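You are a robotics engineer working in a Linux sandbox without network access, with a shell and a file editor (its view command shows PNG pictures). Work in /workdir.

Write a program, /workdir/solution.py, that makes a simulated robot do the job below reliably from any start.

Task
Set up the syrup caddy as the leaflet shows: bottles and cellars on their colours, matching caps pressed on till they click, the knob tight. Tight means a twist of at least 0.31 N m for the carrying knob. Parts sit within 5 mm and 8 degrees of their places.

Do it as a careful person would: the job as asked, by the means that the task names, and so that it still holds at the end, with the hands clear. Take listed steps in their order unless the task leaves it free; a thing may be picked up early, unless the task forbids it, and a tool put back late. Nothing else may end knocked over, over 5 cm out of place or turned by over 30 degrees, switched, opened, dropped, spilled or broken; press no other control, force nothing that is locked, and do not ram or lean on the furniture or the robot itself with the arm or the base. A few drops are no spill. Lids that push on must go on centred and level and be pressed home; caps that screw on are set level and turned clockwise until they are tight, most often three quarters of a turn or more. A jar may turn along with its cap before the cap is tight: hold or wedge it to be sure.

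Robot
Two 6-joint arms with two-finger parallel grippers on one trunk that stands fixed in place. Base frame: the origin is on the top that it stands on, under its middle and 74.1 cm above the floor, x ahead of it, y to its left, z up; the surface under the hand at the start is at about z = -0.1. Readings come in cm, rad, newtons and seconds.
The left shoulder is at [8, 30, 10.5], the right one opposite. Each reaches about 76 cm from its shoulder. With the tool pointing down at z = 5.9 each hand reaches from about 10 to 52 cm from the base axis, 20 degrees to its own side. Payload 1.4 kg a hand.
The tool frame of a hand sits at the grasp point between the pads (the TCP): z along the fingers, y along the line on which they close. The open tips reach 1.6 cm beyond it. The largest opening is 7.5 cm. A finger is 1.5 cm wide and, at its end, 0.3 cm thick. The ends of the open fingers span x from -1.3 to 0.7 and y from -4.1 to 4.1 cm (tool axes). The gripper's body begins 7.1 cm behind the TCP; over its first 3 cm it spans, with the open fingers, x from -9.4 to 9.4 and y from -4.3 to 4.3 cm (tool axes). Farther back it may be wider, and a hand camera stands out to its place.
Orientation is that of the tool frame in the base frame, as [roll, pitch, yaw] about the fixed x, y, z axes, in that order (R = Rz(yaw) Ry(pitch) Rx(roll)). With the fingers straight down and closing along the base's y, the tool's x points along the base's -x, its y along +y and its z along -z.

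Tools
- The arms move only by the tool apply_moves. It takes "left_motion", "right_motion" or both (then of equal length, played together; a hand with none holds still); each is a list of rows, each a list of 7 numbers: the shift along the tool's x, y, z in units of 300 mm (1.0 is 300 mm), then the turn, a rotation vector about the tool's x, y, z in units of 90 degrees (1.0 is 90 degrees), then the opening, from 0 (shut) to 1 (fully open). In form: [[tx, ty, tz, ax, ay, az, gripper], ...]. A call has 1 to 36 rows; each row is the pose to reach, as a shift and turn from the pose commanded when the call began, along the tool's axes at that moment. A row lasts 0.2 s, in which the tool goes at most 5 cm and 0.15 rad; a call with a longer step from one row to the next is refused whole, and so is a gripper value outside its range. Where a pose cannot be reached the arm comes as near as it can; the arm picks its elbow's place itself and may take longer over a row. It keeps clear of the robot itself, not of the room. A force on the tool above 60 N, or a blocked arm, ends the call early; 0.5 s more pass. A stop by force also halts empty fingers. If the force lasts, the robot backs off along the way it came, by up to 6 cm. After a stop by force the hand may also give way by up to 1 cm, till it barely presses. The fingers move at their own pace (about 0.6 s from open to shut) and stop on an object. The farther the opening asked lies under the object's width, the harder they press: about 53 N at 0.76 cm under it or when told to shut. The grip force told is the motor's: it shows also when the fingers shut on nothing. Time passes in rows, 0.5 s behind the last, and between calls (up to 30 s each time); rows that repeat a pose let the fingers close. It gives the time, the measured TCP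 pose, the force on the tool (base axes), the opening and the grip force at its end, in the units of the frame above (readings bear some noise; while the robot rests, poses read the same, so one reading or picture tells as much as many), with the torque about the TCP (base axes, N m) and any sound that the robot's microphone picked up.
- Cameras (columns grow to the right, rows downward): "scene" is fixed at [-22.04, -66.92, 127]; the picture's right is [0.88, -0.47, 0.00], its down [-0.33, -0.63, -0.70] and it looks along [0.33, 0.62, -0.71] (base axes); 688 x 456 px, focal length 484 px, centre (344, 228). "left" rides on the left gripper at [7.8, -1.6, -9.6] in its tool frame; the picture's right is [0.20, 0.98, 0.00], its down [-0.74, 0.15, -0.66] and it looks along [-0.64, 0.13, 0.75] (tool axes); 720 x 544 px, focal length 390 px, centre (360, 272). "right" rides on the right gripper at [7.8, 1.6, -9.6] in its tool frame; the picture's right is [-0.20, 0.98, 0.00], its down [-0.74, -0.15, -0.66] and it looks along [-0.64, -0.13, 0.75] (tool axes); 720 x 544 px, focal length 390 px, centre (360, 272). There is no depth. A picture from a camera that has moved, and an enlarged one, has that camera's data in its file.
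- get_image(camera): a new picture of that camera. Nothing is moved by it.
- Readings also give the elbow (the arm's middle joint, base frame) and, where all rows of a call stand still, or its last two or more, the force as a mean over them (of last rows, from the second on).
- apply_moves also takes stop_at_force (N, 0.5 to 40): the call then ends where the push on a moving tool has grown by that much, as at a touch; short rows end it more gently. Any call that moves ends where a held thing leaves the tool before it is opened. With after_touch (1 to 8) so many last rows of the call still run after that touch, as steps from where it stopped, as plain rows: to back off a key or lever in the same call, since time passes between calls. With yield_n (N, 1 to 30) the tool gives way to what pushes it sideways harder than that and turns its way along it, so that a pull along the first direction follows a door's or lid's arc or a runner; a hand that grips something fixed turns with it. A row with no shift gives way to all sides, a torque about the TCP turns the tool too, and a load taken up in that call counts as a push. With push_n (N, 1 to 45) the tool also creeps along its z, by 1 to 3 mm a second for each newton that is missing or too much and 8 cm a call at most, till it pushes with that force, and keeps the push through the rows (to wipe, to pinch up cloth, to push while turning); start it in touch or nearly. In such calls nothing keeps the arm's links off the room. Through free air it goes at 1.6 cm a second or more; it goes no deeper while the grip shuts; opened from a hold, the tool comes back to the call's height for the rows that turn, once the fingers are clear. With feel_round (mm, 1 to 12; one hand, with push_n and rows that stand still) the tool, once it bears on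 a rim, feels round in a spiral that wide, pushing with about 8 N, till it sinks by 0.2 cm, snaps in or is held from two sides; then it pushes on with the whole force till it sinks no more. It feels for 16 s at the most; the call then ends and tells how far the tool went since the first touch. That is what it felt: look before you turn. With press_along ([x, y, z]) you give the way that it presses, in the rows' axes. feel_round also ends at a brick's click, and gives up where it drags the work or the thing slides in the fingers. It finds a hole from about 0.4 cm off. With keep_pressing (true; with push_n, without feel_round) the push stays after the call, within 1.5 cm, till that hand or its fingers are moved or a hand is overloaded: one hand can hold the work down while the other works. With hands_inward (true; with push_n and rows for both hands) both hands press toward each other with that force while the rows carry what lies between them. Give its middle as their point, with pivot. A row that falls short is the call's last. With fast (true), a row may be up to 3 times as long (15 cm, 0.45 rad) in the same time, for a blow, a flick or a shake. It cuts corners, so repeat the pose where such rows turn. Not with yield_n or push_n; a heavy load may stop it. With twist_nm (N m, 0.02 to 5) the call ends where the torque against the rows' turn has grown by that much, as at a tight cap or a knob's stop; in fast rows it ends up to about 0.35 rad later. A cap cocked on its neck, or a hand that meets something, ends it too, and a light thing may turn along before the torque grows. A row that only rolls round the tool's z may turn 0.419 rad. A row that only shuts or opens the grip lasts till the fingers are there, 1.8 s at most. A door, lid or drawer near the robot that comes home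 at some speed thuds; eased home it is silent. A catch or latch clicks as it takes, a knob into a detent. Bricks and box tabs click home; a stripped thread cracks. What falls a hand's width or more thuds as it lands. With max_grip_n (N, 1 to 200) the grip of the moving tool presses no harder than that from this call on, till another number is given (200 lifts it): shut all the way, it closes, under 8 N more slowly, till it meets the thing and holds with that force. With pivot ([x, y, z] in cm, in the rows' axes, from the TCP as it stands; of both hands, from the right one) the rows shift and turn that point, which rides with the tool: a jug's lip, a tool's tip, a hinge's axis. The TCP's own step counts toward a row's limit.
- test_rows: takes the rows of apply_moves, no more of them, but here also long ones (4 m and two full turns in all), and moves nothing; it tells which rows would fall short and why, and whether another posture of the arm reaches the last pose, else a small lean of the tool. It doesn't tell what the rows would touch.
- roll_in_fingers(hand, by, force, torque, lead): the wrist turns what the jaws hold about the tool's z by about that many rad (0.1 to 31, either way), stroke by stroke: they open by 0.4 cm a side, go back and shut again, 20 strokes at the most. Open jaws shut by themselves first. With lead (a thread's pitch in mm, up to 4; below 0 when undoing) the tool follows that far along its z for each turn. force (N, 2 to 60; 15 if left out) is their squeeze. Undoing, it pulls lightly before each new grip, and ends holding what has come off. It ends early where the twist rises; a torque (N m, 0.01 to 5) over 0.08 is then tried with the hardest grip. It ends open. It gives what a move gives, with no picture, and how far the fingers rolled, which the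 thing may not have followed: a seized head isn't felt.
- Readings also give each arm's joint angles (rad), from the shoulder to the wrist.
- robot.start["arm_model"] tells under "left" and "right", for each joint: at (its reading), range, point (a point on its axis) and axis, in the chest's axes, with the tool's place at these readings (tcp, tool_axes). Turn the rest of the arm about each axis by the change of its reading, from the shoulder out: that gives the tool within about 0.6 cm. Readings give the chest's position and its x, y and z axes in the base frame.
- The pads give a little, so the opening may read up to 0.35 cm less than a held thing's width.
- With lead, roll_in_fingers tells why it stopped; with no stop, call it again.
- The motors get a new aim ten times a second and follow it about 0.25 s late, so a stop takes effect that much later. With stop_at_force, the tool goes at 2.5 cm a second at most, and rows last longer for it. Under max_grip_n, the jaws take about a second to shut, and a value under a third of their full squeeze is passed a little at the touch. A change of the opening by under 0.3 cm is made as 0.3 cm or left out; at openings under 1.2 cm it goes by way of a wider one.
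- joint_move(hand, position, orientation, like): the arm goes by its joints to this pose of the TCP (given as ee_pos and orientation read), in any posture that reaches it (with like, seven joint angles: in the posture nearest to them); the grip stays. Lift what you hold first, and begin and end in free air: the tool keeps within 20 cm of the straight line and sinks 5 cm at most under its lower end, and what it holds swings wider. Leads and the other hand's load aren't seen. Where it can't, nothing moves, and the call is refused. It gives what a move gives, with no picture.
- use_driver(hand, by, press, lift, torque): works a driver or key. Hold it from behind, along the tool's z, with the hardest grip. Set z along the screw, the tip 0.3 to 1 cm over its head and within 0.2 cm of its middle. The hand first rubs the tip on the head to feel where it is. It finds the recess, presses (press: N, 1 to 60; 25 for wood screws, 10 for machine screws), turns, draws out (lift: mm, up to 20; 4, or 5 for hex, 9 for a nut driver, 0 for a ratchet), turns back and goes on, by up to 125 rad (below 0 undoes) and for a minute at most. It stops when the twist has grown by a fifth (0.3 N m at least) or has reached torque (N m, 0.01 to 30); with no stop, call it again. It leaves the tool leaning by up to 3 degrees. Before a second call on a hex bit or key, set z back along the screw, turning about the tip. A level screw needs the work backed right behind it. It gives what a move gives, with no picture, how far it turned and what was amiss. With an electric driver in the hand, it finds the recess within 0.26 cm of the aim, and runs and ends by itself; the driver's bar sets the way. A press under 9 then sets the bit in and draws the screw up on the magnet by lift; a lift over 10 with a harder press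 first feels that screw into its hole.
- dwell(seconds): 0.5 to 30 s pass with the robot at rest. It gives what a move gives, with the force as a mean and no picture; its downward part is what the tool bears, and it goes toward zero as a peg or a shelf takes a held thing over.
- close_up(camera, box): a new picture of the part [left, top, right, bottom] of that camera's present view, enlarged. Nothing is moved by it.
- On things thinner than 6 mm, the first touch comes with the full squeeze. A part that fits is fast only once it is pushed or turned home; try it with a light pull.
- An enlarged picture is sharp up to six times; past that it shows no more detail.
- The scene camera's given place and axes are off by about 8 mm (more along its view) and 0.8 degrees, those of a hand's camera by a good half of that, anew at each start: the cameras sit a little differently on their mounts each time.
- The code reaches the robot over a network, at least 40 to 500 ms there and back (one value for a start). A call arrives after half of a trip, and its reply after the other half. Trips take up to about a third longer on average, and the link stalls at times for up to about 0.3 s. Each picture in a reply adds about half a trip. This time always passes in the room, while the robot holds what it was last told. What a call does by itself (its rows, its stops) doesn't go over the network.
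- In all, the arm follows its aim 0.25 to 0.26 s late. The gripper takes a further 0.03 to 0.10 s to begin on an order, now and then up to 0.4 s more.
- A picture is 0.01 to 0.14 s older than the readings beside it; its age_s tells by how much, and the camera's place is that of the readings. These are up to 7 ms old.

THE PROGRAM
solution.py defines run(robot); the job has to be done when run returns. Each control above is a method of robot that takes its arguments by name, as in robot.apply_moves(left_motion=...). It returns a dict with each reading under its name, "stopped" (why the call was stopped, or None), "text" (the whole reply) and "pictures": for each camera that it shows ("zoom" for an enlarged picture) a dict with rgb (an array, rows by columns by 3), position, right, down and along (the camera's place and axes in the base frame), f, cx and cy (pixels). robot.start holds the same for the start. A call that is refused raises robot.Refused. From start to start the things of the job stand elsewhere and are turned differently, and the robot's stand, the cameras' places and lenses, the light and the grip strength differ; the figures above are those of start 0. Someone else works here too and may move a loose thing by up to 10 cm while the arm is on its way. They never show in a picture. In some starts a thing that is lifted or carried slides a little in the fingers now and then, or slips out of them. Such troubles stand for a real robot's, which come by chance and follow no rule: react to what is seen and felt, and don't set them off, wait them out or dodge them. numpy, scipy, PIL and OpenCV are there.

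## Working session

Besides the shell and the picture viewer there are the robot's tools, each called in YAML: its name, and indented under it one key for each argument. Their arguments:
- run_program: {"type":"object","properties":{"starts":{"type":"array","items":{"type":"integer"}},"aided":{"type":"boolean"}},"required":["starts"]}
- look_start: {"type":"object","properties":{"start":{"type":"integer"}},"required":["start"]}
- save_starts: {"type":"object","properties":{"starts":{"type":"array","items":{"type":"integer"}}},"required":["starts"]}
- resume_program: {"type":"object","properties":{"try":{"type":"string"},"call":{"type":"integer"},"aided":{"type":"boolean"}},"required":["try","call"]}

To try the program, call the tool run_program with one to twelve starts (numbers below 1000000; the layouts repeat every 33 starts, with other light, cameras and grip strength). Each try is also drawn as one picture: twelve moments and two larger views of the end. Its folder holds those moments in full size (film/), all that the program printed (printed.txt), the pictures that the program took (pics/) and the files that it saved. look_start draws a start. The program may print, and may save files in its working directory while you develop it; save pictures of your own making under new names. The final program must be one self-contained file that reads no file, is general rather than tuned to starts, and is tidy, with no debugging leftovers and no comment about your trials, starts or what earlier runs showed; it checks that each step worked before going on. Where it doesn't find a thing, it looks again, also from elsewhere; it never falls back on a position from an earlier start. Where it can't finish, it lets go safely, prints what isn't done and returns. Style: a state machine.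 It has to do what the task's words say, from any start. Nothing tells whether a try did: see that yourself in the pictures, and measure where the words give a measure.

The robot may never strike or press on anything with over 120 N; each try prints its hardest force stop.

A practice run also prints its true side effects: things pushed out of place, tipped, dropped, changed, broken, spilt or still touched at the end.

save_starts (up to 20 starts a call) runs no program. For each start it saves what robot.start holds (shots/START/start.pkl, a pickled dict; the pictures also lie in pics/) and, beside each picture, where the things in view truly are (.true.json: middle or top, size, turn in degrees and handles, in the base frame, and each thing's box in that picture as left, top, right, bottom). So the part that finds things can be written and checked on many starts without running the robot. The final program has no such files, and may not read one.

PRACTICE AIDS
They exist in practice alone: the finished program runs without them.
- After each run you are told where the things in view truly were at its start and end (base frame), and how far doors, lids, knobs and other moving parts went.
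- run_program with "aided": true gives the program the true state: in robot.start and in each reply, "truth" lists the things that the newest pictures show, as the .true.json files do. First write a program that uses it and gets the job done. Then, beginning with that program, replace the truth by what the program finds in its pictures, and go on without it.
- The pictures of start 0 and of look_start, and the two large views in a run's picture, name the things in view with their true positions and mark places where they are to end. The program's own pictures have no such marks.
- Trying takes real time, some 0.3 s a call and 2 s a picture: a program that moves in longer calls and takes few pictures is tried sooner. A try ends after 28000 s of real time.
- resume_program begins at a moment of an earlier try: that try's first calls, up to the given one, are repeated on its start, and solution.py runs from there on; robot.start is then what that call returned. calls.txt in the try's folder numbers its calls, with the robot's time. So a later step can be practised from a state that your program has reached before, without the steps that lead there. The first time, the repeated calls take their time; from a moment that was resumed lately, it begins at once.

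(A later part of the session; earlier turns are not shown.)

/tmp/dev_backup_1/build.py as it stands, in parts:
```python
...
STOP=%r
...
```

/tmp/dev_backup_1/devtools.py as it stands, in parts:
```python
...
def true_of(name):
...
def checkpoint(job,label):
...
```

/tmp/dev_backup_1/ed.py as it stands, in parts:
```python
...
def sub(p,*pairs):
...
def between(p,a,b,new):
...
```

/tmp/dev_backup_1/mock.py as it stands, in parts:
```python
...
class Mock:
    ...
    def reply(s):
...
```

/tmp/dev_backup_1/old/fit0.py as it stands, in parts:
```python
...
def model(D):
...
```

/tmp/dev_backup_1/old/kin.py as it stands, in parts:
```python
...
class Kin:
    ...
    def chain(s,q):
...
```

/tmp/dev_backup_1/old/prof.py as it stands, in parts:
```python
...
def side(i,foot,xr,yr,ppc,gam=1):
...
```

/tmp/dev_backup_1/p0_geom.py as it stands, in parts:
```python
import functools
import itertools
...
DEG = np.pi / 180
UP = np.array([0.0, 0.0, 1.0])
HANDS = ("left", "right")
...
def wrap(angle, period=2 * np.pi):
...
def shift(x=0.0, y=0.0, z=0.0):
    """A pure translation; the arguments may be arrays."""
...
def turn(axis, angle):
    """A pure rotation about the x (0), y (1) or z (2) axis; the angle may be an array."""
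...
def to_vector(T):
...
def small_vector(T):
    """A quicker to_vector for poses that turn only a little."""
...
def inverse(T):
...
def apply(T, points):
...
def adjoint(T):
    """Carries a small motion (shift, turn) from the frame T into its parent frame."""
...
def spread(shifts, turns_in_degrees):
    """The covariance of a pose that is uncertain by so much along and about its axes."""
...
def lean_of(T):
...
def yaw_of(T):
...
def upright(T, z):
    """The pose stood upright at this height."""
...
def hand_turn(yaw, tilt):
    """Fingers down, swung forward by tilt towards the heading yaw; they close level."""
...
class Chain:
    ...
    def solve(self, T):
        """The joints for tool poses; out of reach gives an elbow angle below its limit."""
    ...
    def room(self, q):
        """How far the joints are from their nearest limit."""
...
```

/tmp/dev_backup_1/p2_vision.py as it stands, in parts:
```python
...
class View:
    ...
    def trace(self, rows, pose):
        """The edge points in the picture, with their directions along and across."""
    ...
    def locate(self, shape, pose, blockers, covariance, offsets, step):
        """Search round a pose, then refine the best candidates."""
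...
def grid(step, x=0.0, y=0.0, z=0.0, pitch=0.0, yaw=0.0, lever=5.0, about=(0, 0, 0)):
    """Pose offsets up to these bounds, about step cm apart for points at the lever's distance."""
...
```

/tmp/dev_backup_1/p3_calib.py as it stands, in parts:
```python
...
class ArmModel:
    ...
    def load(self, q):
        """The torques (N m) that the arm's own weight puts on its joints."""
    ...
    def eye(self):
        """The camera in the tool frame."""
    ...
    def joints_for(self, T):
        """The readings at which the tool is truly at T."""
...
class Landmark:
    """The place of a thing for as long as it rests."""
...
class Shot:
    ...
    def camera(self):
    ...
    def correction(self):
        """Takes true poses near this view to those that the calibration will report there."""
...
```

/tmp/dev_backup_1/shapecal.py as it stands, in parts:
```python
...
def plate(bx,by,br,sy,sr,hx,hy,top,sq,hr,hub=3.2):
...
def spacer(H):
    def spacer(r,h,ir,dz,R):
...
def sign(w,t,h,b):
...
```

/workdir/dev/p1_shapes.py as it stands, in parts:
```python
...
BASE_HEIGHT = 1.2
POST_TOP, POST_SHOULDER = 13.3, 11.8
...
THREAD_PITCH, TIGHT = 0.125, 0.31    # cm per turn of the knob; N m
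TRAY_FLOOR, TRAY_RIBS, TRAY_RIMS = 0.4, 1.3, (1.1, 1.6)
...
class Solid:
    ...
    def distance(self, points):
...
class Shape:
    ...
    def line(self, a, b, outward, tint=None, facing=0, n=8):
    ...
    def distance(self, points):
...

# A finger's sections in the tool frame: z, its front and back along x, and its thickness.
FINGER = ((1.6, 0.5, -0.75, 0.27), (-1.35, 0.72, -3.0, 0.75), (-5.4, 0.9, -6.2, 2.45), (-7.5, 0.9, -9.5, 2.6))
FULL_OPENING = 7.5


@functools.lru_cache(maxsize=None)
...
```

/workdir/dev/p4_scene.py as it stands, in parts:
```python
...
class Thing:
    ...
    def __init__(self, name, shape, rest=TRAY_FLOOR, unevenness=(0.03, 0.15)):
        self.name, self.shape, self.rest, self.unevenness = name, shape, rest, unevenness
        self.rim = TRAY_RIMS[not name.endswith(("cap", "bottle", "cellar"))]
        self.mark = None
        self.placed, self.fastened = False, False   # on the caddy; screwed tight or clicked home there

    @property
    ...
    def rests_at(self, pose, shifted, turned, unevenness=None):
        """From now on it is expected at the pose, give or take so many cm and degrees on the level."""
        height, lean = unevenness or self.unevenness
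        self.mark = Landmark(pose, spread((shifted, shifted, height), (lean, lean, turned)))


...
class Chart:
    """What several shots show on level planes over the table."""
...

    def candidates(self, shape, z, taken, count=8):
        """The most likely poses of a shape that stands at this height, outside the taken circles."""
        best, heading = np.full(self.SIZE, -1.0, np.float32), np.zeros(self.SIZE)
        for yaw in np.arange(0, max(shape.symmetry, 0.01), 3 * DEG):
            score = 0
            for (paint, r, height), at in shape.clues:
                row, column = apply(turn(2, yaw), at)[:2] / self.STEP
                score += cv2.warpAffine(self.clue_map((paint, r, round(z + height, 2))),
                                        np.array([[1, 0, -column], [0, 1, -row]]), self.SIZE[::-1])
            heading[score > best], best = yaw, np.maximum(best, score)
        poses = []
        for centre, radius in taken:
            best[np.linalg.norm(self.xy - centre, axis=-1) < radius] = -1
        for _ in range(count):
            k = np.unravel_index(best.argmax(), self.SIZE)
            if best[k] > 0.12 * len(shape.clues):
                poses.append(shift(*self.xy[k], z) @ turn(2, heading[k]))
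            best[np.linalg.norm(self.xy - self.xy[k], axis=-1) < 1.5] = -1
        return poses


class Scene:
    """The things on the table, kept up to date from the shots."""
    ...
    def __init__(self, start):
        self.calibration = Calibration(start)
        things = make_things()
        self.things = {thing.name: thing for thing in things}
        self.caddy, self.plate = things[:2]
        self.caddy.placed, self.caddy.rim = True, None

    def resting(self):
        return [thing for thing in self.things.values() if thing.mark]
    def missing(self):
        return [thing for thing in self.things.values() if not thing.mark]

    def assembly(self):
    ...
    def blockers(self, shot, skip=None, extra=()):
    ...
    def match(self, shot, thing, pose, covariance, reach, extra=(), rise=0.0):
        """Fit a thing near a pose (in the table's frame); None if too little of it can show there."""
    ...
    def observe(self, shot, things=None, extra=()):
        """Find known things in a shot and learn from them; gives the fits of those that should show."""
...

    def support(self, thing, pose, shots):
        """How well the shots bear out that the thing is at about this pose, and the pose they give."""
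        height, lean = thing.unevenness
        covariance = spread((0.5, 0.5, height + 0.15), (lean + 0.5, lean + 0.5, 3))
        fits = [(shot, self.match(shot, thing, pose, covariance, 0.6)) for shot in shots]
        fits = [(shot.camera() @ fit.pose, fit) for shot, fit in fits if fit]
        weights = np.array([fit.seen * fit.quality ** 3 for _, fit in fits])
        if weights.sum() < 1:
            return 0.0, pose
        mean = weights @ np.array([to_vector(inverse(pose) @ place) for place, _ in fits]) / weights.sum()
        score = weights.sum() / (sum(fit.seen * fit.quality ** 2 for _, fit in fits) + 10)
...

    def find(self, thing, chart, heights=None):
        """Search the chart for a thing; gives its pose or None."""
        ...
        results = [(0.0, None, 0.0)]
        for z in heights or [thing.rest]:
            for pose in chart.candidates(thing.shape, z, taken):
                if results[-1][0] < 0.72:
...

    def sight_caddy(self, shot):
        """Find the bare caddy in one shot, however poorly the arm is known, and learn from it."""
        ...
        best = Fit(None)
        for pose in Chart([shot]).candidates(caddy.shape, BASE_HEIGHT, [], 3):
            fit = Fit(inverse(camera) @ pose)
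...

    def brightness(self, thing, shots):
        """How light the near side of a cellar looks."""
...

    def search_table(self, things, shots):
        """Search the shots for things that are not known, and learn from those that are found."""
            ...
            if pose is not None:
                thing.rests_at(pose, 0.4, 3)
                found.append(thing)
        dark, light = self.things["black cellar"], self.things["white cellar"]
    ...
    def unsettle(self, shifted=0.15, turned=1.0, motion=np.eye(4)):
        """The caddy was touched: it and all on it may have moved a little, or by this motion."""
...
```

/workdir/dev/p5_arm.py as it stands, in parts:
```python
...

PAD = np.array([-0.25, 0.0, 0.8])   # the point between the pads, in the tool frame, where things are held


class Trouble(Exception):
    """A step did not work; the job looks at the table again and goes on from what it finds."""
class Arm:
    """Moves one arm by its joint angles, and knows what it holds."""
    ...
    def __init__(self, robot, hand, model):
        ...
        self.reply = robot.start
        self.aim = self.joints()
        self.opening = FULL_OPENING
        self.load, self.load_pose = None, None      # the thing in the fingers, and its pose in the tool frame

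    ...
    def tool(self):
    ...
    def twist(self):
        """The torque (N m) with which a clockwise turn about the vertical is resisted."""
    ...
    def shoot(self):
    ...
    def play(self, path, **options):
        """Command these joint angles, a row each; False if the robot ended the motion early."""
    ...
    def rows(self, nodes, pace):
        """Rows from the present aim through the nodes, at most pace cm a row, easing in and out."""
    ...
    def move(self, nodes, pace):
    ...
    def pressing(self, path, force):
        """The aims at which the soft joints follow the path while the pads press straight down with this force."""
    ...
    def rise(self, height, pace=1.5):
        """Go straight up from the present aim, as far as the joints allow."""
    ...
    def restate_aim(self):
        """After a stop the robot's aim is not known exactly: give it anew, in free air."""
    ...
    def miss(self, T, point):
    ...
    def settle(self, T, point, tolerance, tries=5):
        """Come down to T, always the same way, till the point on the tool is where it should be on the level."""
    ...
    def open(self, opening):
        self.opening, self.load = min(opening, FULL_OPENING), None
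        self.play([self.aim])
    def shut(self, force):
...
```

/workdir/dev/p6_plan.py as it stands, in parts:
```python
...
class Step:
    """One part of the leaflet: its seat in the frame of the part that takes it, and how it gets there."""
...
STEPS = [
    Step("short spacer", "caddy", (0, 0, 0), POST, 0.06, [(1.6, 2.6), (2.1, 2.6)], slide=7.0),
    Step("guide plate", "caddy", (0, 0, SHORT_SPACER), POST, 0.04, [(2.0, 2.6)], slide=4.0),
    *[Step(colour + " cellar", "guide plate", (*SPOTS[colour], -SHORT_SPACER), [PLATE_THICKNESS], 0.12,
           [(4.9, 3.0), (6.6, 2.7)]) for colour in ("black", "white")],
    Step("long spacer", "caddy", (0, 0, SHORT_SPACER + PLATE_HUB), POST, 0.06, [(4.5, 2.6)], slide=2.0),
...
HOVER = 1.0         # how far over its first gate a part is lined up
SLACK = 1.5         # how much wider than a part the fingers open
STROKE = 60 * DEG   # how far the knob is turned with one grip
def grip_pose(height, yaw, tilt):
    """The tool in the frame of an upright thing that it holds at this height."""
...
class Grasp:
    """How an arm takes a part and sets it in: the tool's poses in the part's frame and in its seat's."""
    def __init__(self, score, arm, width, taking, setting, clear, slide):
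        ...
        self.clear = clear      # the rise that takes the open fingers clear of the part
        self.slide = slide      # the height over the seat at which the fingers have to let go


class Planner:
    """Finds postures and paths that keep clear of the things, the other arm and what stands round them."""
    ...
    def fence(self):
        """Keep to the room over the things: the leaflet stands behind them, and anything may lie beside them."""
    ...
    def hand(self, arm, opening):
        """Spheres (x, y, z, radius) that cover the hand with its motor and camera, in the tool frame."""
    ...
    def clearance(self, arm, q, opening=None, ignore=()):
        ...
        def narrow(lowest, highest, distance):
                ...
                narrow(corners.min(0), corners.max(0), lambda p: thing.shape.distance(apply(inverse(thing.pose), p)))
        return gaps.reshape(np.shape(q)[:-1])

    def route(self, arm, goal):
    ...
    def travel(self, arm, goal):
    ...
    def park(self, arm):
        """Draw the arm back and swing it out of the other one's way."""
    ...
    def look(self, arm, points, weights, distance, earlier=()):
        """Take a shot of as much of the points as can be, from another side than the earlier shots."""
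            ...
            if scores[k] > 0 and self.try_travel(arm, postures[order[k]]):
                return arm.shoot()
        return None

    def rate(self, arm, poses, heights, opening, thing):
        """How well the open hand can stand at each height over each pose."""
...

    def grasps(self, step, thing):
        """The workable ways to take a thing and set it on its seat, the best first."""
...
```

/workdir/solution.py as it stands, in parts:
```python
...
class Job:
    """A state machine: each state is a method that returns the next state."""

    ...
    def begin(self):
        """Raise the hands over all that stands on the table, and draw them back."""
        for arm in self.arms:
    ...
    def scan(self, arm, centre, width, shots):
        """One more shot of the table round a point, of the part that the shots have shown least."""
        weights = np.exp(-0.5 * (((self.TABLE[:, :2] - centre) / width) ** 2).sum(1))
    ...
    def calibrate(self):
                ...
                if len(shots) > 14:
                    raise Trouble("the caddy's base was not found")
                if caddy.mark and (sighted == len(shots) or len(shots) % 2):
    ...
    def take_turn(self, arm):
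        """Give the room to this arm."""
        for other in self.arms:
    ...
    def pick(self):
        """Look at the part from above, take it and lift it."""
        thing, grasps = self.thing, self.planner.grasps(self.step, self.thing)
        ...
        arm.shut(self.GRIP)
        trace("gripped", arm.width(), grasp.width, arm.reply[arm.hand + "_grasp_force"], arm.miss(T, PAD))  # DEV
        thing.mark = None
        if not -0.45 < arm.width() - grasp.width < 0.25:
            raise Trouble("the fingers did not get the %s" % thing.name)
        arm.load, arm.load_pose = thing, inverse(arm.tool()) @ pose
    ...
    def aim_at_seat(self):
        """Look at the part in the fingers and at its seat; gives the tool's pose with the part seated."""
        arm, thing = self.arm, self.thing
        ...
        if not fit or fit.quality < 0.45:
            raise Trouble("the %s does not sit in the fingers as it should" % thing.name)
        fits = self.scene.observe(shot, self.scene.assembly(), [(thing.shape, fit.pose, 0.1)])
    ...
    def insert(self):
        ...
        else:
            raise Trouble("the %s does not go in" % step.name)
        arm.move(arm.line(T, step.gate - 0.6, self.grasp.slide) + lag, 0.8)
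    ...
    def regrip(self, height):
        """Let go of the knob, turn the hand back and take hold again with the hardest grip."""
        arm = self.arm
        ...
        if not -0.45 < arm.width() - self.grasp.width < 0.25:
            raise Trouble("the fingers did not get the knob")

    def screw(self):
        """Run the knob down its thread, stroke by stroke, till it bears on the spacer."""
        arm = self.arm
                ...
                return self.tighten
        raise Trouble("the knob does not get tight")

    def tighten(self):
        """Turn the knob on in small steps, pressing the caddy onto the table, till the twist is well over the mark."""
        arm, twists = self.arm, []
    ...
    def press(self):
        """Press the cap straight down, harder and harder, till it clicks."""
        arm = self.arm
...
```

```bash
cd /workdir/dev; python - <<'EOF'
from ed import *
# ---- scene
sub('p4_scene.py','''        self.mark = None
        self.placed, self.fastened = False, False   # on the caddy; screwed tight or clicked home there
''','''        self.mark, self.held = None, False
        self.last_seen = None                       # where it was when it got lost
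        self.placed, self.fastened = False, False   # on the caddy; screwed tight or clicked home there
''','''        self.mark = Landmark(pose, spread((shifted, shifted, height), (lean, lean, turned)))
''','''        self.mark, self.held = Landmark(pose, spread((shifted, shifted, height), (lean, lean, turned))), False

    def lose(self, pose):
        self.mark, self.held, self.placed, self.last_seen = None, False, False, pose
''',
'''        self.caddy.placed, self.caddy.rim = True, None
''','''        self.caddy.placed, self.caddy.rim = True, None
        self.adrift = False     # the caddy, with all on it, is not where it was
''',
'if not thing.mark]','if not thing.mark and not thing.held]',
'''    def candidates(self, shape, z, taken, count=8):
        """The most likely poses of a shape that stands at this height, outside the taken circles."""
''','''    def candidates(self, clues, symmetry, z, taken=(), count=8):
        """The most likely poses of a thing with these clues that stands at this height, outside the taken circles."""
''','max(shape.symmetry, 0.01)','max(symmetry, 0.01)','at in shape.clues:','at in clues:','len(shape.clues)','len(clues)',
'chart.candidates(thing.shape, z, taken)','chart.candidates(thing.shape.clues, thing.shape.symmetry, z, taken)',
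'candidates(caddy.shape, BASE_HEIGHT, [], 3)','candidates(caddy.shape.clues, 2 * np.pi, BASE_HEIGHT, count=3)',
'def find(self, thing, chart, heights=None):','def find(self, thing, chart):',
'for z in heights or [thing.rest]:','for z in dict.fromkeys([thing.rest] if thing.last_seen is None else [thing.rest, TRAY_FLOOR, 0.0]):',
'''                thing.rests_at(pose, 0.4, 3)
''','''                thing.rests_at(pose, 0.4, 3, None if thing.last_seen is None else (0.3, 2.0))
''',
'''    def support(self''','''    def review(self, fits):
        """Give up the places of things that should show in a shot and do not; True if all is as it was."""
        for thing, fit in fits.items():
            if not thing.placed and fit.seen > 60 and fit.quality < 0.3:
                thing.lose(thing.pose)
        members = [fit for thing, fit in fits.items() if thing.placed]
        seen = sum(fit.seen for fit in members)
        self.adrift |= seen > 120 and sum(fit.seen * fit.quality for fit in members) < 0.4 * seen
        trace("review", [(t.name, f.seen, round(float(f.quality), 2)) for t, f in fits.items() if f.quality < 0.6], seen, seen and sum(fit.seen * fit.quality for fit in members) / seen)  # DEV
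        return not self.adrift and not self.missing()

    def support(self''',
'''    def brightness(self''','''    def find_assembly(self, shots):
        """Search the shots for the caddy with all that is on it."""
        members, old = self.assembly(), self.caddy.pose
        offsets = [inverse(old) @ thing.pose for thing in members]
        clues = [((paint, r, round(z + offset[2, 3], 1)), apply(offset, at))
                 for thing, offset in zip(members, offsets) for (paint, r, z), at in thing.shape.clues]
        anchor = self.plate if self.plate.placed else self.caddy
        best = self.GOOD, old
        for pose in Chart(shots).candidates(clues, 2 * np.pi, BASE_HEIGHT, count=3):
            self.unsettle(motion=pose @ inverse(self.caddy.pose))
            place = self.support(anchor, anchor.pose, shots)[1] @ inverse(anchor.pose) @ pose
            self.unsettle(motion=upright(place, BASE_HEIGHT) @ inverse(pose))
            scores = [self.support(thing, thing.pose, shots)[0] for thing in (anchor, self.caddy, members[-1])]
            trace("assembly", self.caddy.pose[:2, 3], yaw_of(self.caddy.pose) / DEG, scores, true_of("caddy"))  # DEV
            best = max(best, (np.median(scores), self.caddy.pose), key=lambda result: result[0])
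        self.unsettle(0.4, 3.0, best[1] @ inverse(self.caddy.pose))
        self.adrift = best[1] is old
        for shot in [] if self.adrift else shots:
            self.observe(shot, members)

    def find_load(self, shot, thing, pose):
        """Fit a held thing that was at this pose in the tool frame; it may have slid or swung between the pads."""
        view, expected = shot.view, inverse(shot.model.eye()) @ pose
        firm = self.match(shot, thing, shot.camera() @ expected, spread(0.1, (0.7, 0.7, 1.5)), 0.4)
        if firm is None:
            return None
        pad = inverse(pose) @ shift(*PAD)
        loose = adjoint(pad) @ spread((0.6, 0.1, 0.8), (0.7, 8.0, 1.5)) @ adjoint(pad).T
        offsets = pad @ grid(0.15, x=1.2, z=1.5, pitch=16 * DEG, lever=thing.shape.reach) @ inverse(pad)
        slid = view.locate(thing.shape, expected, self.blockers(shot), loose, offsets, 0.15)
        trace("in hand", *[(f.seen, round(float(f.quality), 2), to_vector(inverse(expected @ pad) @ f.pose @ pad) / np.r_[1, 1, 1, DEG, DEG, DEG]) for f in (firm, slid)], true_of(thing.name))  # DEV
        return slid if slid.seen > 0.6 * firm.seen and slid.quality > firm.quality + 0.08 else firm

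    def brightness(self''')
sub('p5_arm.py','''PAD = np.array([-0.25, 0.0, 0.8])   # the point between the pads, in the tool frame, where things are held


''','')
sub('p1_shapes.py','''FULL_OPENING = 7.5
''','''FULL_OPENING = 7.5
PAD = np.array([-0.25, 0.0, 0.8])   # the point between the pads where things are held
''')
# ---- planner
sub('p6_plan.py','''        return gaps.reshape(np.shape(q)[:-1])
''','''        for thing in self.scene.missing() + (self.scene.assembly() if self.scene.adrift else []):
            pose = thing.pose if thing.mark else thing.last_seen
            if pose is not None:
                radius, top = 10 + thing.shape.high[0], thing.shape.high[2] + (pose[2, 3] if thing.mark else 1.5)
                narrow(pose[:3, 3] - radius, pose[:3, 3] + radius + top * UP,
                       lambda p: np.maximum(np.linalg.norm(p[:, :2] - pose[:2, 3], axis=1) - radius, p[:, 2] - top))
        return gaps.reshape(np.shape(q)[:-1])
''',
'''                return arm.shoot()
        return None
''','''                return arm.shoot()
        raise Trouble("the %s hand's camera cannot get a view" % arm.hand)
''',
'''        self.slide = slide      # the height over the seat at which the fingers have to let go
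''','''        self.slide = slide      # the height over the seat at which the fingers have to let go
        self.relay = None       # where the part is to be set down on the way, for another grasp
''')
between('p6_plan.py','''    def grasps(self''',None,'''    def screened(self, arm, poses, point):
        """How much the things on the caddy stand between the hand's camera, at each pose, and a point."""
        cameras = apply(poses, arm.model.mount[:3, 3])[..., None, :]
        sight = point + np.linspace(0.15, 0.8, 8)[:, None] * (cameras - point)
        gaps = [thing.shape.distance(apply(inverse(thing.pose), sight)) for thing in self.scene.assembly()]
        return np.interp(np.min(gaps, (0, -1)), (0, 1.5), (0.8, 0))

    def grasp(self, step, thing, seat):
        """The best way to take a thing and set it on this seat."""
        best = Grasp(-99, *[None] * 6)
        tilts = np.arange(-40, 54, 4) * DEG
        symmetry = 2 * np.pi if thing.placed else thing.shape.symmetry
        for (rank, (height, width, *side)), arm in itertools.product(enumerate(step.grips), self.arms):
            if best.score > -0.5 * rank:
                break
            yaws = (side[0] + np.array([0, 180]) if side else np.arange(0, 360, 7.5)) * DEG
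            grips = grip_pose(height, yaws, tilts[:, None])
            clear = thing.shape.high[2] - height + 2.0
            heights = np.linspace(0, step.mouth + HOVER, int(step.mouth / 1.5) + 3)
            taking = self.rate(arm, thing.pose @ grips, np.linspace(0, clear, 4), width + SLACK, thing).min(-1)
            if taking.max() < max(best.score, -9):
                continue
            setting = self.rate(arm, seat @ grips, heights, width + SLACK, thing)
            setting = np.minimum.accumulate(setting[..., ::-1], -1)[..., ::-1] - 0.08 * heights
            setting = setting[..., heights <= step.slide]
            slides, setting = heights[setting.argmax(-1)], setting.max(-1)
            if step.finish == "screw":
                setting = np.min([np.roll(setting, k, 1) for k in range(round(STROKE / yaws[1]) + 1)], 0)
            if step.seat[:2, 3].any() and not thing.placed:
                lined_up = shift(z=heights[-1]) @ seat
                setting -= self.screened(arm, lined_up @ grips, apply(lined_up, thing.shape.middle))
            scores = taking[:, :, None] + setting[:, None, :] - np.abs(tilts - 10 * DEG)[:, None, None] - 0.5 * rank
            if symmetry:
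                scores -= 99 * (np.abs(wrap(yaws[:, None] - yaws, symmetry)) > 0.01)
            t, a, b = np.unravel_index(scores.argmax(), scores.shape)
            if scores[t, a, b] > best.score:
                best = Grasp(scores[t, a, b], arm, width, grips[t, a], grips[t, b], clear, slides[t, b])
                best.note = '%s rank %d score %.2f tilt %d take %.2f set %.2f slide %.1f' % (arm.hand, rank, best.score, round(tilts[t] / DEG), taking[t, a], setting[t, b], slides[t, b])  # DEV
        return best

    def free_spots(self):
        """Bare places on the table between the trays, in front of the caddy, the roomiest first."""
        caddy = self.scene.caddy
        points = np.array([(x, caddy.pose[1, 3] + y, 0.5) for x in np.arange(20, caddy.pose[0, 3], 3) for y in (-4, 0, 4)])
        gaps = np.min([thing.shape.distance(apply(inverse(thing.pose), points.reshape(-1, 3))) - 4 * (not thing.placed)
                       for thing in self.scene.resting()], 0)
        return [shift(*points[k, :2]) for k in np.argsort(np.abs(gaps - 7))[:3] if gaps[k] > 4]

    def plan(self, step, thing):
        """The grasp for a step; where no good one leads straight to the seat, a part that stands goes by a relay."""
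        seat = thing.pose if thing.placed else self.scene.things[step.mate].pose @ step.seat
        best, mark = self.grasp(step, thing, seat), thing.mark
        if best.score < -3 and not thing.placed and not thing.shape.symmetry:
            leg = Step(step.name, None, (0, 0, 0), [1.0], 0.0, step.grips)
            for spot in self.free_spots():
                first = self.grasp(leg, thing, spot)
                thing.rests_at(spot, 0.1, 1)
                first.score = min(first.score, self.grasp(step, thing, seat).score) - 1.5
                first.relay, thing.mark = spot, mark
                best = max(best, first, key=lambda grasp: grasp.score)
        if best.score < -7:
            raise Trouble("no hand can take the %s to its place" % thing.name)
        return best
''')
EOF
cat > p7_job.py <<'EOF'
from p6_plan import *  # DEV


# ----------------------------------------------------------------- the job

class Job:
    """A state machine: each state is a method that returns the next state."""

    GRIP, HARDEST = 30.0, 200.0     # limits of the grip, N
    PATIENCE = 9                    # setbacks that one part may cause
    TABLE = np.array([(x, y, 4.5) for x in np.arange(10, 60, 3) for y in np.arange(-60, 57, 3)])

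    def __init__(self, robot):
        self.robot, self.scene = robot, Scene(robot.start)
        self.arms = [Arm(robot, hand, self.scene.calibration.models[hand]) for hand in HANDS]
        self.planner = Planner(self.scene, self.arms, robot.start)
        self.calibrated = []                    # the arms whose errors are known
        self.shots = []                         # shots of the table that have yet to be searched
        self.step, self.grasp = None, None
        self.spot = None                        # where the part in hand can be set down
        self.target = None                      # the tool's pose with that part seated
        self.idle_twists = [0.08]               # what the twist reads while the knob turns freely
        self.setbacks = collections.Counter()

    def work(self, state):
        while state:
            checkpoint(self, state.__name__)  # DEV
            if STOP in (state.__name__, self.step and self.step.name): return  # DEV
            try:
                state = state()
            except (Trouble, self.robot.Refused) as trouble:
                print("%s: %s" % (state.__name__, trouble))
                trace("TROUBLE", state.__name__, trouble, self.step and true_of(self.step.name))  # DEV
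                self.setbacks[self.step] += 1
                state = self.recover if self.setbacks[self.step] < self.PATIENCE + 3 else self.report

    @property
    def thing(self):
        return self.scene.things[self.step.name]

    @property
    def arm(self):
        return self.grasp.arm

    def seat(self, step):
        return self.scene.things[step.mate].pose @ step.seat

    def undone(self):
        things = self.scene.things
        return [step for step in STEPS if not things[step.name].placed or step.finish and not things[step.name].fastened]

    def take_turn(self, arm):
        """Give the room to this arm."""
        for other in self.arms:
            if other is not arm:
                self.planner.park(other)
        return arm

    # ----- finding things

    def begin(self):
        """Raise the hands over all that stands on the table, and draw them back."""
        for arm in self.arms:
            raised = shift(*arm.chain.foot) @ turn(2, arm.aim[0]) @ shift(25, 0, 23) @ hand_turn(0, 25 * DEG)
            posture = arm.chain.solve(raised)
            arm.move([posture, posture * (0, 1, 1, 1, 1, 1)], 4.0)
            arm.restate_aim()
            self.planner.park(arm)
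        return self.calibrate

    def scan(self, arm, centre, width, shots):
        """One more shot of the table round a point, of the part that the shots have shown least."""
        weights = np.exp(-0.5 * (((self.TABLE[:, :2] - centre) / width) ** 2).sum(1))
        for shot in shots:
            weights *= 1 - 0.6 * self.planner.sight(arm, shot.camera()[None], self.TABLE, 27)[0]
        wanted = weights > 0.02 * weights.max()
        return self.planner.look(arm, self.TABLE[wanted], weights[wanted], 27, shots[-3:])

    def view(self, arm, things, distance, earlier):
        """A shot of these things, from another side than the earlier shots."""
        points = np.vstack([apply(thing.pose, np.vstack(thing.shape.edges)[::3, :3]) for thing in things])
        return self.planner.look(arm, points, np.ones(len(points)), distance, earlier)

    def calibrate(self):
        """An arm finds the caddy's base and views it from several sides, which shows the arm's errors."""
        caddy, arm = self.scene.caddy, self.take_turn(self.arms[len(self.calibrated)])
        shots, sighted = [], 0
        while sighted < 5:
            if len(shots) > 14:
                raise Trouble("the caddy's base was not found")
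            if caddy.mark and (sighted == len(shots) or len(shots) % 2):
                shots.append(self.view(arm, [caddy], 26, shots))
            else:
                shots.append(self.scan(arm, caddy.pose[:2, 3] if caddy.mark else (30, 0), (8, 11), shots))
            sighted += self.scene.sight_caddy(shots[-1])
        tray = []
        for _ in range(5):
            tray.append(self.scan(arm, caddy.pose[:2, 3] + (7, 25 * np.sign(arm.chain.foot[1])), (10, 8), tray))
        self.shots += shots + tray
        self.calibrated.append(arm)
        return self.survey if self.calibrated == self.arms else self.calibrate

    def look_round(self, centre, width):
        """Three more shots round a point, by the nearest empty hand."""
        arm = min(self.arms, key=lambda arm: np.linalg.norm(arm.chain.foot[:2] - centre) + 30 * bool(arm.load))
        self.take_turn(arm)
        for _ in range(3):
            self.shots.append(self.scan(arm, centre, width, self.shots))
            self.scene.observe(self.shots[-1])

    def haunt(self, thing):
        """Where to look for a thing: where it was last, or else among the others of its tray."""
        if thing.last_seen is not None:
            return tuple(thing.last_seen[:2, 3])
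        company = [other for other in self.scene.resting() if other.rim == thing.rim] or [self.scene.caddy]
        return tuple(np.mean([other.pose[:2, 3] for other in company], 0))

    def survey(self):
        """Search the shots for all that is not known; look again, and farther afield, for the rest."""
        scene = self.scene
        for shot in self.shots:
            if not shot.sightings:
                scene.observe(shot)
        for width in (6, 9, 13, 20, None):
            if self.shots and scene.adrift:
                scene.find_assembly(self.shots)
            if self.shots:
                scene.search_table(scene.missing(), self.shots)
            centres = {self.haunt(thing) for thing in scene.missing()}
            centres |= {tuple(scene.caddy.pose[:2, 3])} if scene.adrift else set()
            if not centres or width is None:
                break
            for centre in centres:
                self.look_round(centre, width)
        self.shots = []
        for thing in scene.things.values():  # DEV
            if thing.last_seen is not None or not self.step: trace("  at", thing.name, thing.mark and np.r_[thing.pose[:3, 3], yaw_of(thing.pose) / DEG], true_of(thing.name))  # DEV
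        if not self.planner.trays:
            self.planner.fence()
        if centres:
            raise Trouble("not found: " + ", ".join(thing.name for thing in scene.missing() or [scene.caddy]))
        return self.line_up if self.grasp and self.arm.load else self.next_step

    # ----- moving a part to its seat

    def next_step(self):
        self.step, self.grasp = next(iter(self.undone()), None), None
        return self.pick if self.step else self.finish

    def holds(self):
        return -0.4 < self.arm.width() - self.grasp.width < 0.25 and self.arm.width() > 0.12

    def pick(self):
        """Look at the part from above, take it and lift it."""
        thing = self.thing
        grasp = self.grasp = self.planner.plan(self.step, thing)
        trace("grasp", grasp.note, grasp.relay is not None and grasp.relay[:2, 3])  # DEV
        arm = self.take_turn(grasp.arm)
        arm.opening = grasp.width + SLACK
        T = thing.pose @ grasp.taking
        heights = np.linspace(max(grasp.clear, 13 - T[2, 3]), grasp.clear, 8)
        postures = arm.model.joints_for(shift(z=heights) @ T)
        k = np.argmax(np.r_[arm.model.room(postures[:-1]) > 0.03, True])
        self.planner.travel(arm, postures[k])
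        shot = arm.shoot()
        fits = self.scene.observe(shot)
        trace("hover", heights[k], thing in fits and (fits[thing].seen, float(fits[thing].quality)), small_vector(shot.slip))  # DEV
        if thing in fits and fits[thing].quality < 0.45 and not thing.placed:
            thing.lose(thing.pose)
            del fits[thing]
        if not self.scene.review(fits):
            raise Trouble("things are not where they were")
        pose = shot.correction() @ thing.pose
        T = pose @ grasp.taking
        arm.move(arm.line(T, heights[k], 0), 1.5)
        arm.settle(T, PAD, 0.2, 2)
        arm.shut(self.GRIP)
        trace("gripped", arm.width(), grasp.width, arm.reply[arm.hand + "_grasp_force"], arm.miss(T, PAD))  # DEV
        if not self.holds():
            thing.lose(pose)
            raise Trouble("the fingers did not get the %s" % thing.name)
        if thing.placed:
            self.target = shift(z=self.seat(self.step)[2, 3] - thing.pose[2, 3]) @ T
            return self.fastening()
        thing.mark, thing.held = None, True
        arm.load, arm.load_pose = thing, inverse(arm.tool()) @ pose
        self.spot = pose if grasp.relay is None else grasp.relay @ grasp.setting @ inverse(grasp.taking)
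        arm.rise(11, 2.0)
        return self.line_up if grasp.relay is None else self.set_down

    def aim_at_seat(self):
        """Look at the part in the fingers and at its seat; gives the tool's pose with the part seated."""
        arm, thing = self.arm, self.thing
        shot = arm.shoot()
        fit = self.scene.find_load(shot, thing, arm.load_pose)
        if not self.holds() or fit and fit.quality < 0.4:
            raise Trouble("the %s does not sit in the fingers as it should" % thing.name)
        if fit:
            arm.load_pose = arm.model.eye() @ fit.pose
        in_view = inverse(arm.model.eye()) @ arm.load_pose
        if not self.scene.review(self.scene.observe(shot, self.scene.assembly(), [(thing.shape, in_view, 0.1)])):
            raise Trouble("the caddy is not where it was")
        arm.load_pose = arm.model.eye() @ in_view
        return shot.correction() @ self.seated_tool()

    def seated_tool(self):
        return self.seat(self.step) @ self.grasp.setting @ inverse(self.grasp.taking) @ inverse(self.arm.load_pose)

    def line_up(self):
        """Carry the part over its seat and bring it in line by sight."""
        arm, hover = self.arm, shift(z=self.step.mouth + HOVER)
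        self.take_turn(arm)
        self.planner.travel(arm, arm.model.joints_for(hover @ self.seated_tool()))
        self.target = self.aim_at_seat()
        arm.settle(hover @ self.target, arm.load_pose[:3, 3], 0.1, 2)
        self.target = self.aim_at_seat()
        return self.insert

    def insert(self):
        """Dab the part down lightly, along a spiral if need be, till it passes its gate; then lower it."""
        arm, step, foot = self.arm, self.step, self.arm.load_pose[:3, 3]
        for k in range(8 + 6 * min(self.setbacks[step], 3)):
            offset = 0.8 * step.play * np.sqrt(k) * np.array([np.cos(2.4 * k), np.sin(2.4 * k)])
            T = shift(*offset) @ self.target
            arm.settle(shift(z=step.gate + 0.35) @ T, foot, step.play / 2, 3)
            before = arm.miss(self.target, foot)  # DEV
            lag = arm.lag()
            arm.move(arm.line(T, step.gate + 0.35, step.gate - 0.6) + lag, 0.25)
            trace("peck", k, offset, before - UP * step.gate, arm.miss(self.target, foot) - UP * step.gate, arm.force())  # DEV
            if arm.miss(T, foot)[2] < step.gate - 0.3:
                break
        else:
            raise Trouble("the %s does not go in" % step.name)
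        self.target = T
        arm.move(arm.line(T, step.gate - 0.6, self.grasp.slide) + lag, 0.8)
        trace("down", self.grasp.slide, arm.miss(T, foot), arm.force())  # DEV
        height = max(arm.miss(T, foot)[2], 0.0) if step.finish else 0.0
        self.thing.rests_at(shift(z=height) @ self.seat(step), 0.1, 1.5, (0.1, 0.7))
        self.thing.placed, self.thing.fastened, arm.load = True, False, None
        return self.fastening()

    def fastening(self):
        return {"screw": self.screw, "press": self.press, None: self.release}[self.step.finish]

    def arc(self, start, end, height):
        """The joint angles that turn the knob clockwise between two angles, so far over its seat."""
        axis = shift(*apply(self.target, PAD))
        turns = turn(2, -np.linspace(start, end, 9))
        return self.arm.model.joints_for(shift(z=height) @ axis @ turns @ inverse(axis) @ self.target)

    def slacken(self, height):
        """Stop twisting and pressing the knob; gives the angle that the hand has got to."""
        angle = -yaw_of(self.arm.tool() @ inverse(self.target))
        self.arm.move(self.arc(angle, angle, height), 1.0)
        return angle

    def regrip(self, height):
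        """Let go of the knob, turn the hand back and take hold again with the hardest grip."""
        arm, angle = self.arm, self.slacken(height)
        arm.open(self.grasp.width + SLACK)
        arm.move(self.arc(angle, 0, height), 4.0)
        arm.shut(self.HARDEST)
        if not self.holds():
            raise Trouble("the fingers did not get the knob")

    def screw(self):
        """Run the knob down its thread, stroke by stroke, till it bears on the spacer."""
        arm, knob = self.arm, self.thing
        arm.shut(self.HARDEST)
        for _ in range(60):
            height = knob.pose[2, 3] - self.seat(self.step)[2, 3]
            free = arm.play(arm.rows(arm.pressing(self.arc(0, STROKE, height), 2.0), 2.5), twist_nm=0.25)
            trace("stroke", free, height, arm.miss(self.target, PAD), arm.twist(), arm.force(), arm.width())  # DEV
            if free:
                self.idle_twists.append(arm.twist())
                height = max(height - THREAD_PITCH * STROKE / (2 * np.pi), 0.0)
                knob.rests_at(shift(z=height) @ self.seat(self.step), 0.1, 1.5, (0.1, 0.7))
            self.regrip(height)
            if not free:
                return self.tighten
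        raise Trouble("the knob does not get tight")

    def tighten(self):
        """Turn the knob on in small steps, pressing the caddy onto the table, till the twist is well over the mark."""
        arm, twists, best = self.arm, [0.0], 0.0
        idle = np.median(self.idle_twists)
        height = self.thing.pose[2, 3] - self.seat(self.step)[2, 3]
        angles = np.linspace(0, STROKE, 21)
        for start, end in zip(angles, angles[1:]):
            arm.move(arm.pressing(self.arc(start, end, height), 9.0), 0.5)
            twists.append(arm.twist() - idle)
            trace("tighten", end / DEG, twists[-1], idle, arm.miss(self.target, PAD), arm.force(), arm.lag() / DEG, arm.width())  # DEV
            best = max(best, np.mean(twists[-2:]))
            if best > TIGHT + 0.2 or len(twists) > 7 and sum(twists[-3:]) < sum(twists[-6:-3]) + 0.15:
                break
        self.scene.unsettle(0.3, 5.0)
        if best < 0.12:
            self.regrip(height)
            return self.screw
        self.slacken(height)
        if best < TIGHT + 0.08:
            raise Trouble("the knob took only %.2f N m" % best)
        self.thing.fastened = True
        return self.release

    def press(self):
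        """Press the cap straight down, harder and harder, till it clicks."""
        arm = self.arm
        seated = arm.model.joints_for(self.target)
        arm.shut(self.HARDEST)
        for force in (5, 10, 15, 20, 25, 30, 35, 40, 45):
            arm.move(arm.pressing([seated], force), 0.5)
            trace("press", force, arm.miss(self.target, PAD), small_vector(arm.tool() @ inverse(self.target))[3:] / DEG, arm.force(), arm.width())  # DEV
            if "click" in arm.reply["text"]:
                self.thing.fastened = True
                break
        arm.move([seated], 1.0)
        if not self.thing.fastened:
            raise Trouble("the %s did not click" % self.step.name)
        self.thing.rests_at(self.seat(self.step), 0.1, 1.5, (0.1, 0.7))
        return self.release

    def let_go(self):
        arm = self.arm
        arm.open(self.grasp.width + SLACK)
        over_post = np.linalg.norm((arm.tool() - self.scene.caddy.pose)[:2, 3]) < 2.5
        arm.rise(max(self.grasp.clear, POST_TOP + 4.5 - arm.tool()[2, 3] if over_post else 0))

    def release(self):
        self.let_go()
        return self.check

    def check(self):
        """See that the part sits on its seat, from another side if need be."""
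        thing, shots = self.thing, [self.arm.shoot()]
        while True:
            fits = self.scene.observe(shots[-1], self.scene.assembly())
            offset = inverse(self.seat(self.step)) @ thing.pose
            trace("check", thing in fits and (fits[thing].seen, float(fits[thing].quality)), offset[:3, 3], lean_of(offset) / DEG, true_of(thing.name), true_of("caddy"))  # DEV
            if not self.scene.review(fits):
                raise Trouble("the caddy is not where it was")
            if thing in fits and fits[thing].quality > Scene.GOOD:
                if np.linalg.norm(offset[:3, 3]) < 0.45 and lean_of(offset) < 7 * DEG:
                    return self.next_step
            if len(shots) == 4:
                thing.lose(thing.pose)
                raise Trouble("the %s is not on its seat" % thing.name)
            shots.append(self.view(self.arm, [thing], 16, shots))

    # ----- setbacks and the end

    def set_down(self):
        """Stand the part in the fingers on a free spot."""
        arm, thing = self.take_turn(self.arm), self.thing
        T = self.spot @ inverse(arm.load_pose)
        self.planner.travel(arm, arm.line(T, 3, 0)[0])
        arm.move(arm.line(T, 3, -0.2), 0.6)
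        thing.rests_at(self.spot, 0.3, 3, (0.15, 1.0))
        self.let_go()
        return self.next_step if self.setbacks[self.step] < self.PATIENCE else self.finish

    def recover(self):
        """Get the hand clear, see whether it still holds its part, and go on from there."""
        weary = self.setbacks[self.step] >= self.PATIENCE
        if self.grasp:
            arm = self.arm
            if arm.load:
                arm.shut(self.GRIP)
            if arm.load and (arm.dropped or not self.holds()):
                arm.load.lose(arm.tool() @ arm.load_pose)
                arm.load = None
            if arm.load:
                foot = (arm.tool() @ arm.load_pose)[2, 3]
                arm.rise(max(self.seat(self.step)[2, 3] + self.step.mouth + 2 * HOVER - foot, 1.0))
                if weary or self.setbacks[self.step] % 3 == 0:
                    return self.set_down
            else:
                self.let_go()
                self.grasp = None
        if weary:
            return self.finish
        return self.survey if self.calibrated == self.arms else self.calibrate

    def finish(self):
        """Take the hands away."""
        self.grasp = None
        for arm in self.arms:
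            self.planner.park(arm)
        return self.report

    def report(self):
        for step in self.undone():
            state = "is not fastened" if self.scene.things[step.name].placed else "is not in its place"
            print("Not done: the %s %s." % (step.name, state))
        if not self.undone():
            print("The caddy is set up.")


def run(robot):
    job = Job(robot)
    job.work(job.begin)
EOF
python - <<'EOF'
from ed import *
sub('p0_geom.py','import functools','import collections\nimport functools')
sub('p5_arm.py','''in the tool frame

    def joints''','''in the tool frame
        self.dropped = False                        # the robot has told that it left the fingers

    def joints''','''                self.aim = self.joints()
                return False''','''                self.aim = self.joints()
                self.dropped |= "left the tool" in self.reply["stopped"]
                return False''',
'self.opening, self.load = min(opening, FULL_OPENING), None','self.opening, self.load, self.dropped = min(opening, FULL_OPENING), None, False')
sub('p7_job.py','''            if arm.load:
                arm.shut(self.GRIP)
            if arm.load and (arm''','''            if arm.load and (arm''')
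EOF
python build.py dev; cat > tr.sh <<'EOF'
#!/bin/bash
# tr.sh RUN START [from-pattern] : filtered trace
f=$(ls /workdir/runs/$(printf %03d $1)_start$2/trace.txt)
sed -n "/${3:-.}/,\$p" $f | grep -v -e '\] shot' -e settle -e 'stroke True' -e '===== \(next\|release\|insert\|check\|line\|press\)' -e 'review \[\]' | sed 's/np.float64//g; s/array//g; s/  */ /g; s/\([0-9]\.[0-9][0-9]\)[0-9]*/\1/g' | cut -c1-${W:-200}
EOF
chmod +x tr.sh
```

```text
1996 lines
```

run_program:
  starts: [12]
  aided: true

```text
start 12: the program ran to its end; ended at 1396 s after 713 calls; force stops 0; side effects: none; picture: runs/019_start12/film.png
truly, at the start (base frame, cm): syrup caddy base middle [30.6, 4.5, 7.2], turned -90.0 degrees; maple syrup bottle middle [48.2, 21.4, 5.1], turned -92.0 degrees; cherry syrup bottle middle [48.7, 35.4, 5.1], turned -92.0 degrees; blueberry syrup bottle middle [48.5, 28.4, 5.1], turned -92.0 degrees; apple syrup bottle middle [28.0, 24.8, 5.1], turned -137.0 degrees; small salt cellar middle [31.0, 31.1, 4.0], turned -76.0 degrees; small pepper cellar middle [28.5, 37.7, 4.0], turned 67.0 degrees; guide plate middle [44.6, -20.5, 2.8], turned -92.0 degrees; short spacer middle [28.9, -14.1, 1.6], turned -176.0 degrees; long spacer middle [26.6, -18.3, 3.4], turned -17.0 degrees; hotcake sign middle [27.2, -24.5, 4.1], turned -92.0 degrees; yellow pour cap middle [36.7, 35.8, 2.0], turned -92.0 degrees; red pour cap middle [34.9, 22.6, 2.0], turned 39.0 degrees; blue pour cap middle [36.5, 28.8, 2.0], turned -92.0 degrees; green pour cap middle [42.3, 24.6, 2.0], turned -92.0 degrees; carrying knob middle [33.1, -26.7, 2.3], turned -92.0 degrees
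truly, at the end (base frame, cm): syrup caddy base middle [30.3, 3.7, 7.2], turned -141.0 degrees; maple syrup bottle middle [32.5, 10.4, 5.9], turned 119.0 degrees; cherry syrup bottle middle [23.1, 3.0, 5.9], turned -116.0 degrees; blueberry syrup bottle middle [36.2, 5.6, 5.9], turned -54.0 degrees; apple syrup bottle middle [26.9, -1.8, 5.9], turned 155.0 degrees; small salt cellar middle [27.3, 7.6, 4.8], turned 87.0 degrees; small pepper cellar middle [32.3, 1.3, 4.8], turned 40.0 degrees; guide plate middle [29.8, 4.4, 5.3], turned -142.0 degrees; long spacer middle [29.7, 4.5, 10.0], turned -91.0 degrees; hotcake sign middle [27.2, -24.5, 4.1], turned -92.0 degrees; yellow pour cap middle [36.7, 35.8, 2.0], turned -92.0 degrees; red pour cap middle [34.9, 22.6, 2.0], turned 39.0 degrees; blue pour cap middle [36.5, 28.8, 2.0], turned -92.0 degrees; green pour cap middle [26.9, -1.8, 11.2], turned -162.0 degrees; carrying knob middle [29.8, 4.4, 15.0], turned -89.0 degrees; teal t-shirt middle [29.0, -45.2, 2.1], its own corners (two of the hem, then the upper outer ends) [[26.8, -40.1, 0.2], [29.6, -45.6, 0.1], [22.7, -48.3, 0.0], [40.6, -41.2, 0.1]], the middle of its top edge [32.3, -49.9, 0.1], 22% lying open
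line_up: the short spacer does not sit in the fingers as it should
check: the caddy is not where it was
line_up: there is no free way for the left arm
line_up: there is no free way for the left arm
line_up: there is no free way for the left arm
press: the green cap did not click
press: the green cap did not click
press: the green cap did not click
press: the green cap did not click
press: the green cap did not click
press: the green cap did not click
press: the green cap did not click
press: the green cap did not click
press: the green cap did not click
Not done: the green cap is not fastened.
Not done: the blue cap is not in its place.
Not done: the red cap is not in its place.
Not done: the yellow cap is not in its place.
Not done: the sign is not in its place.
```

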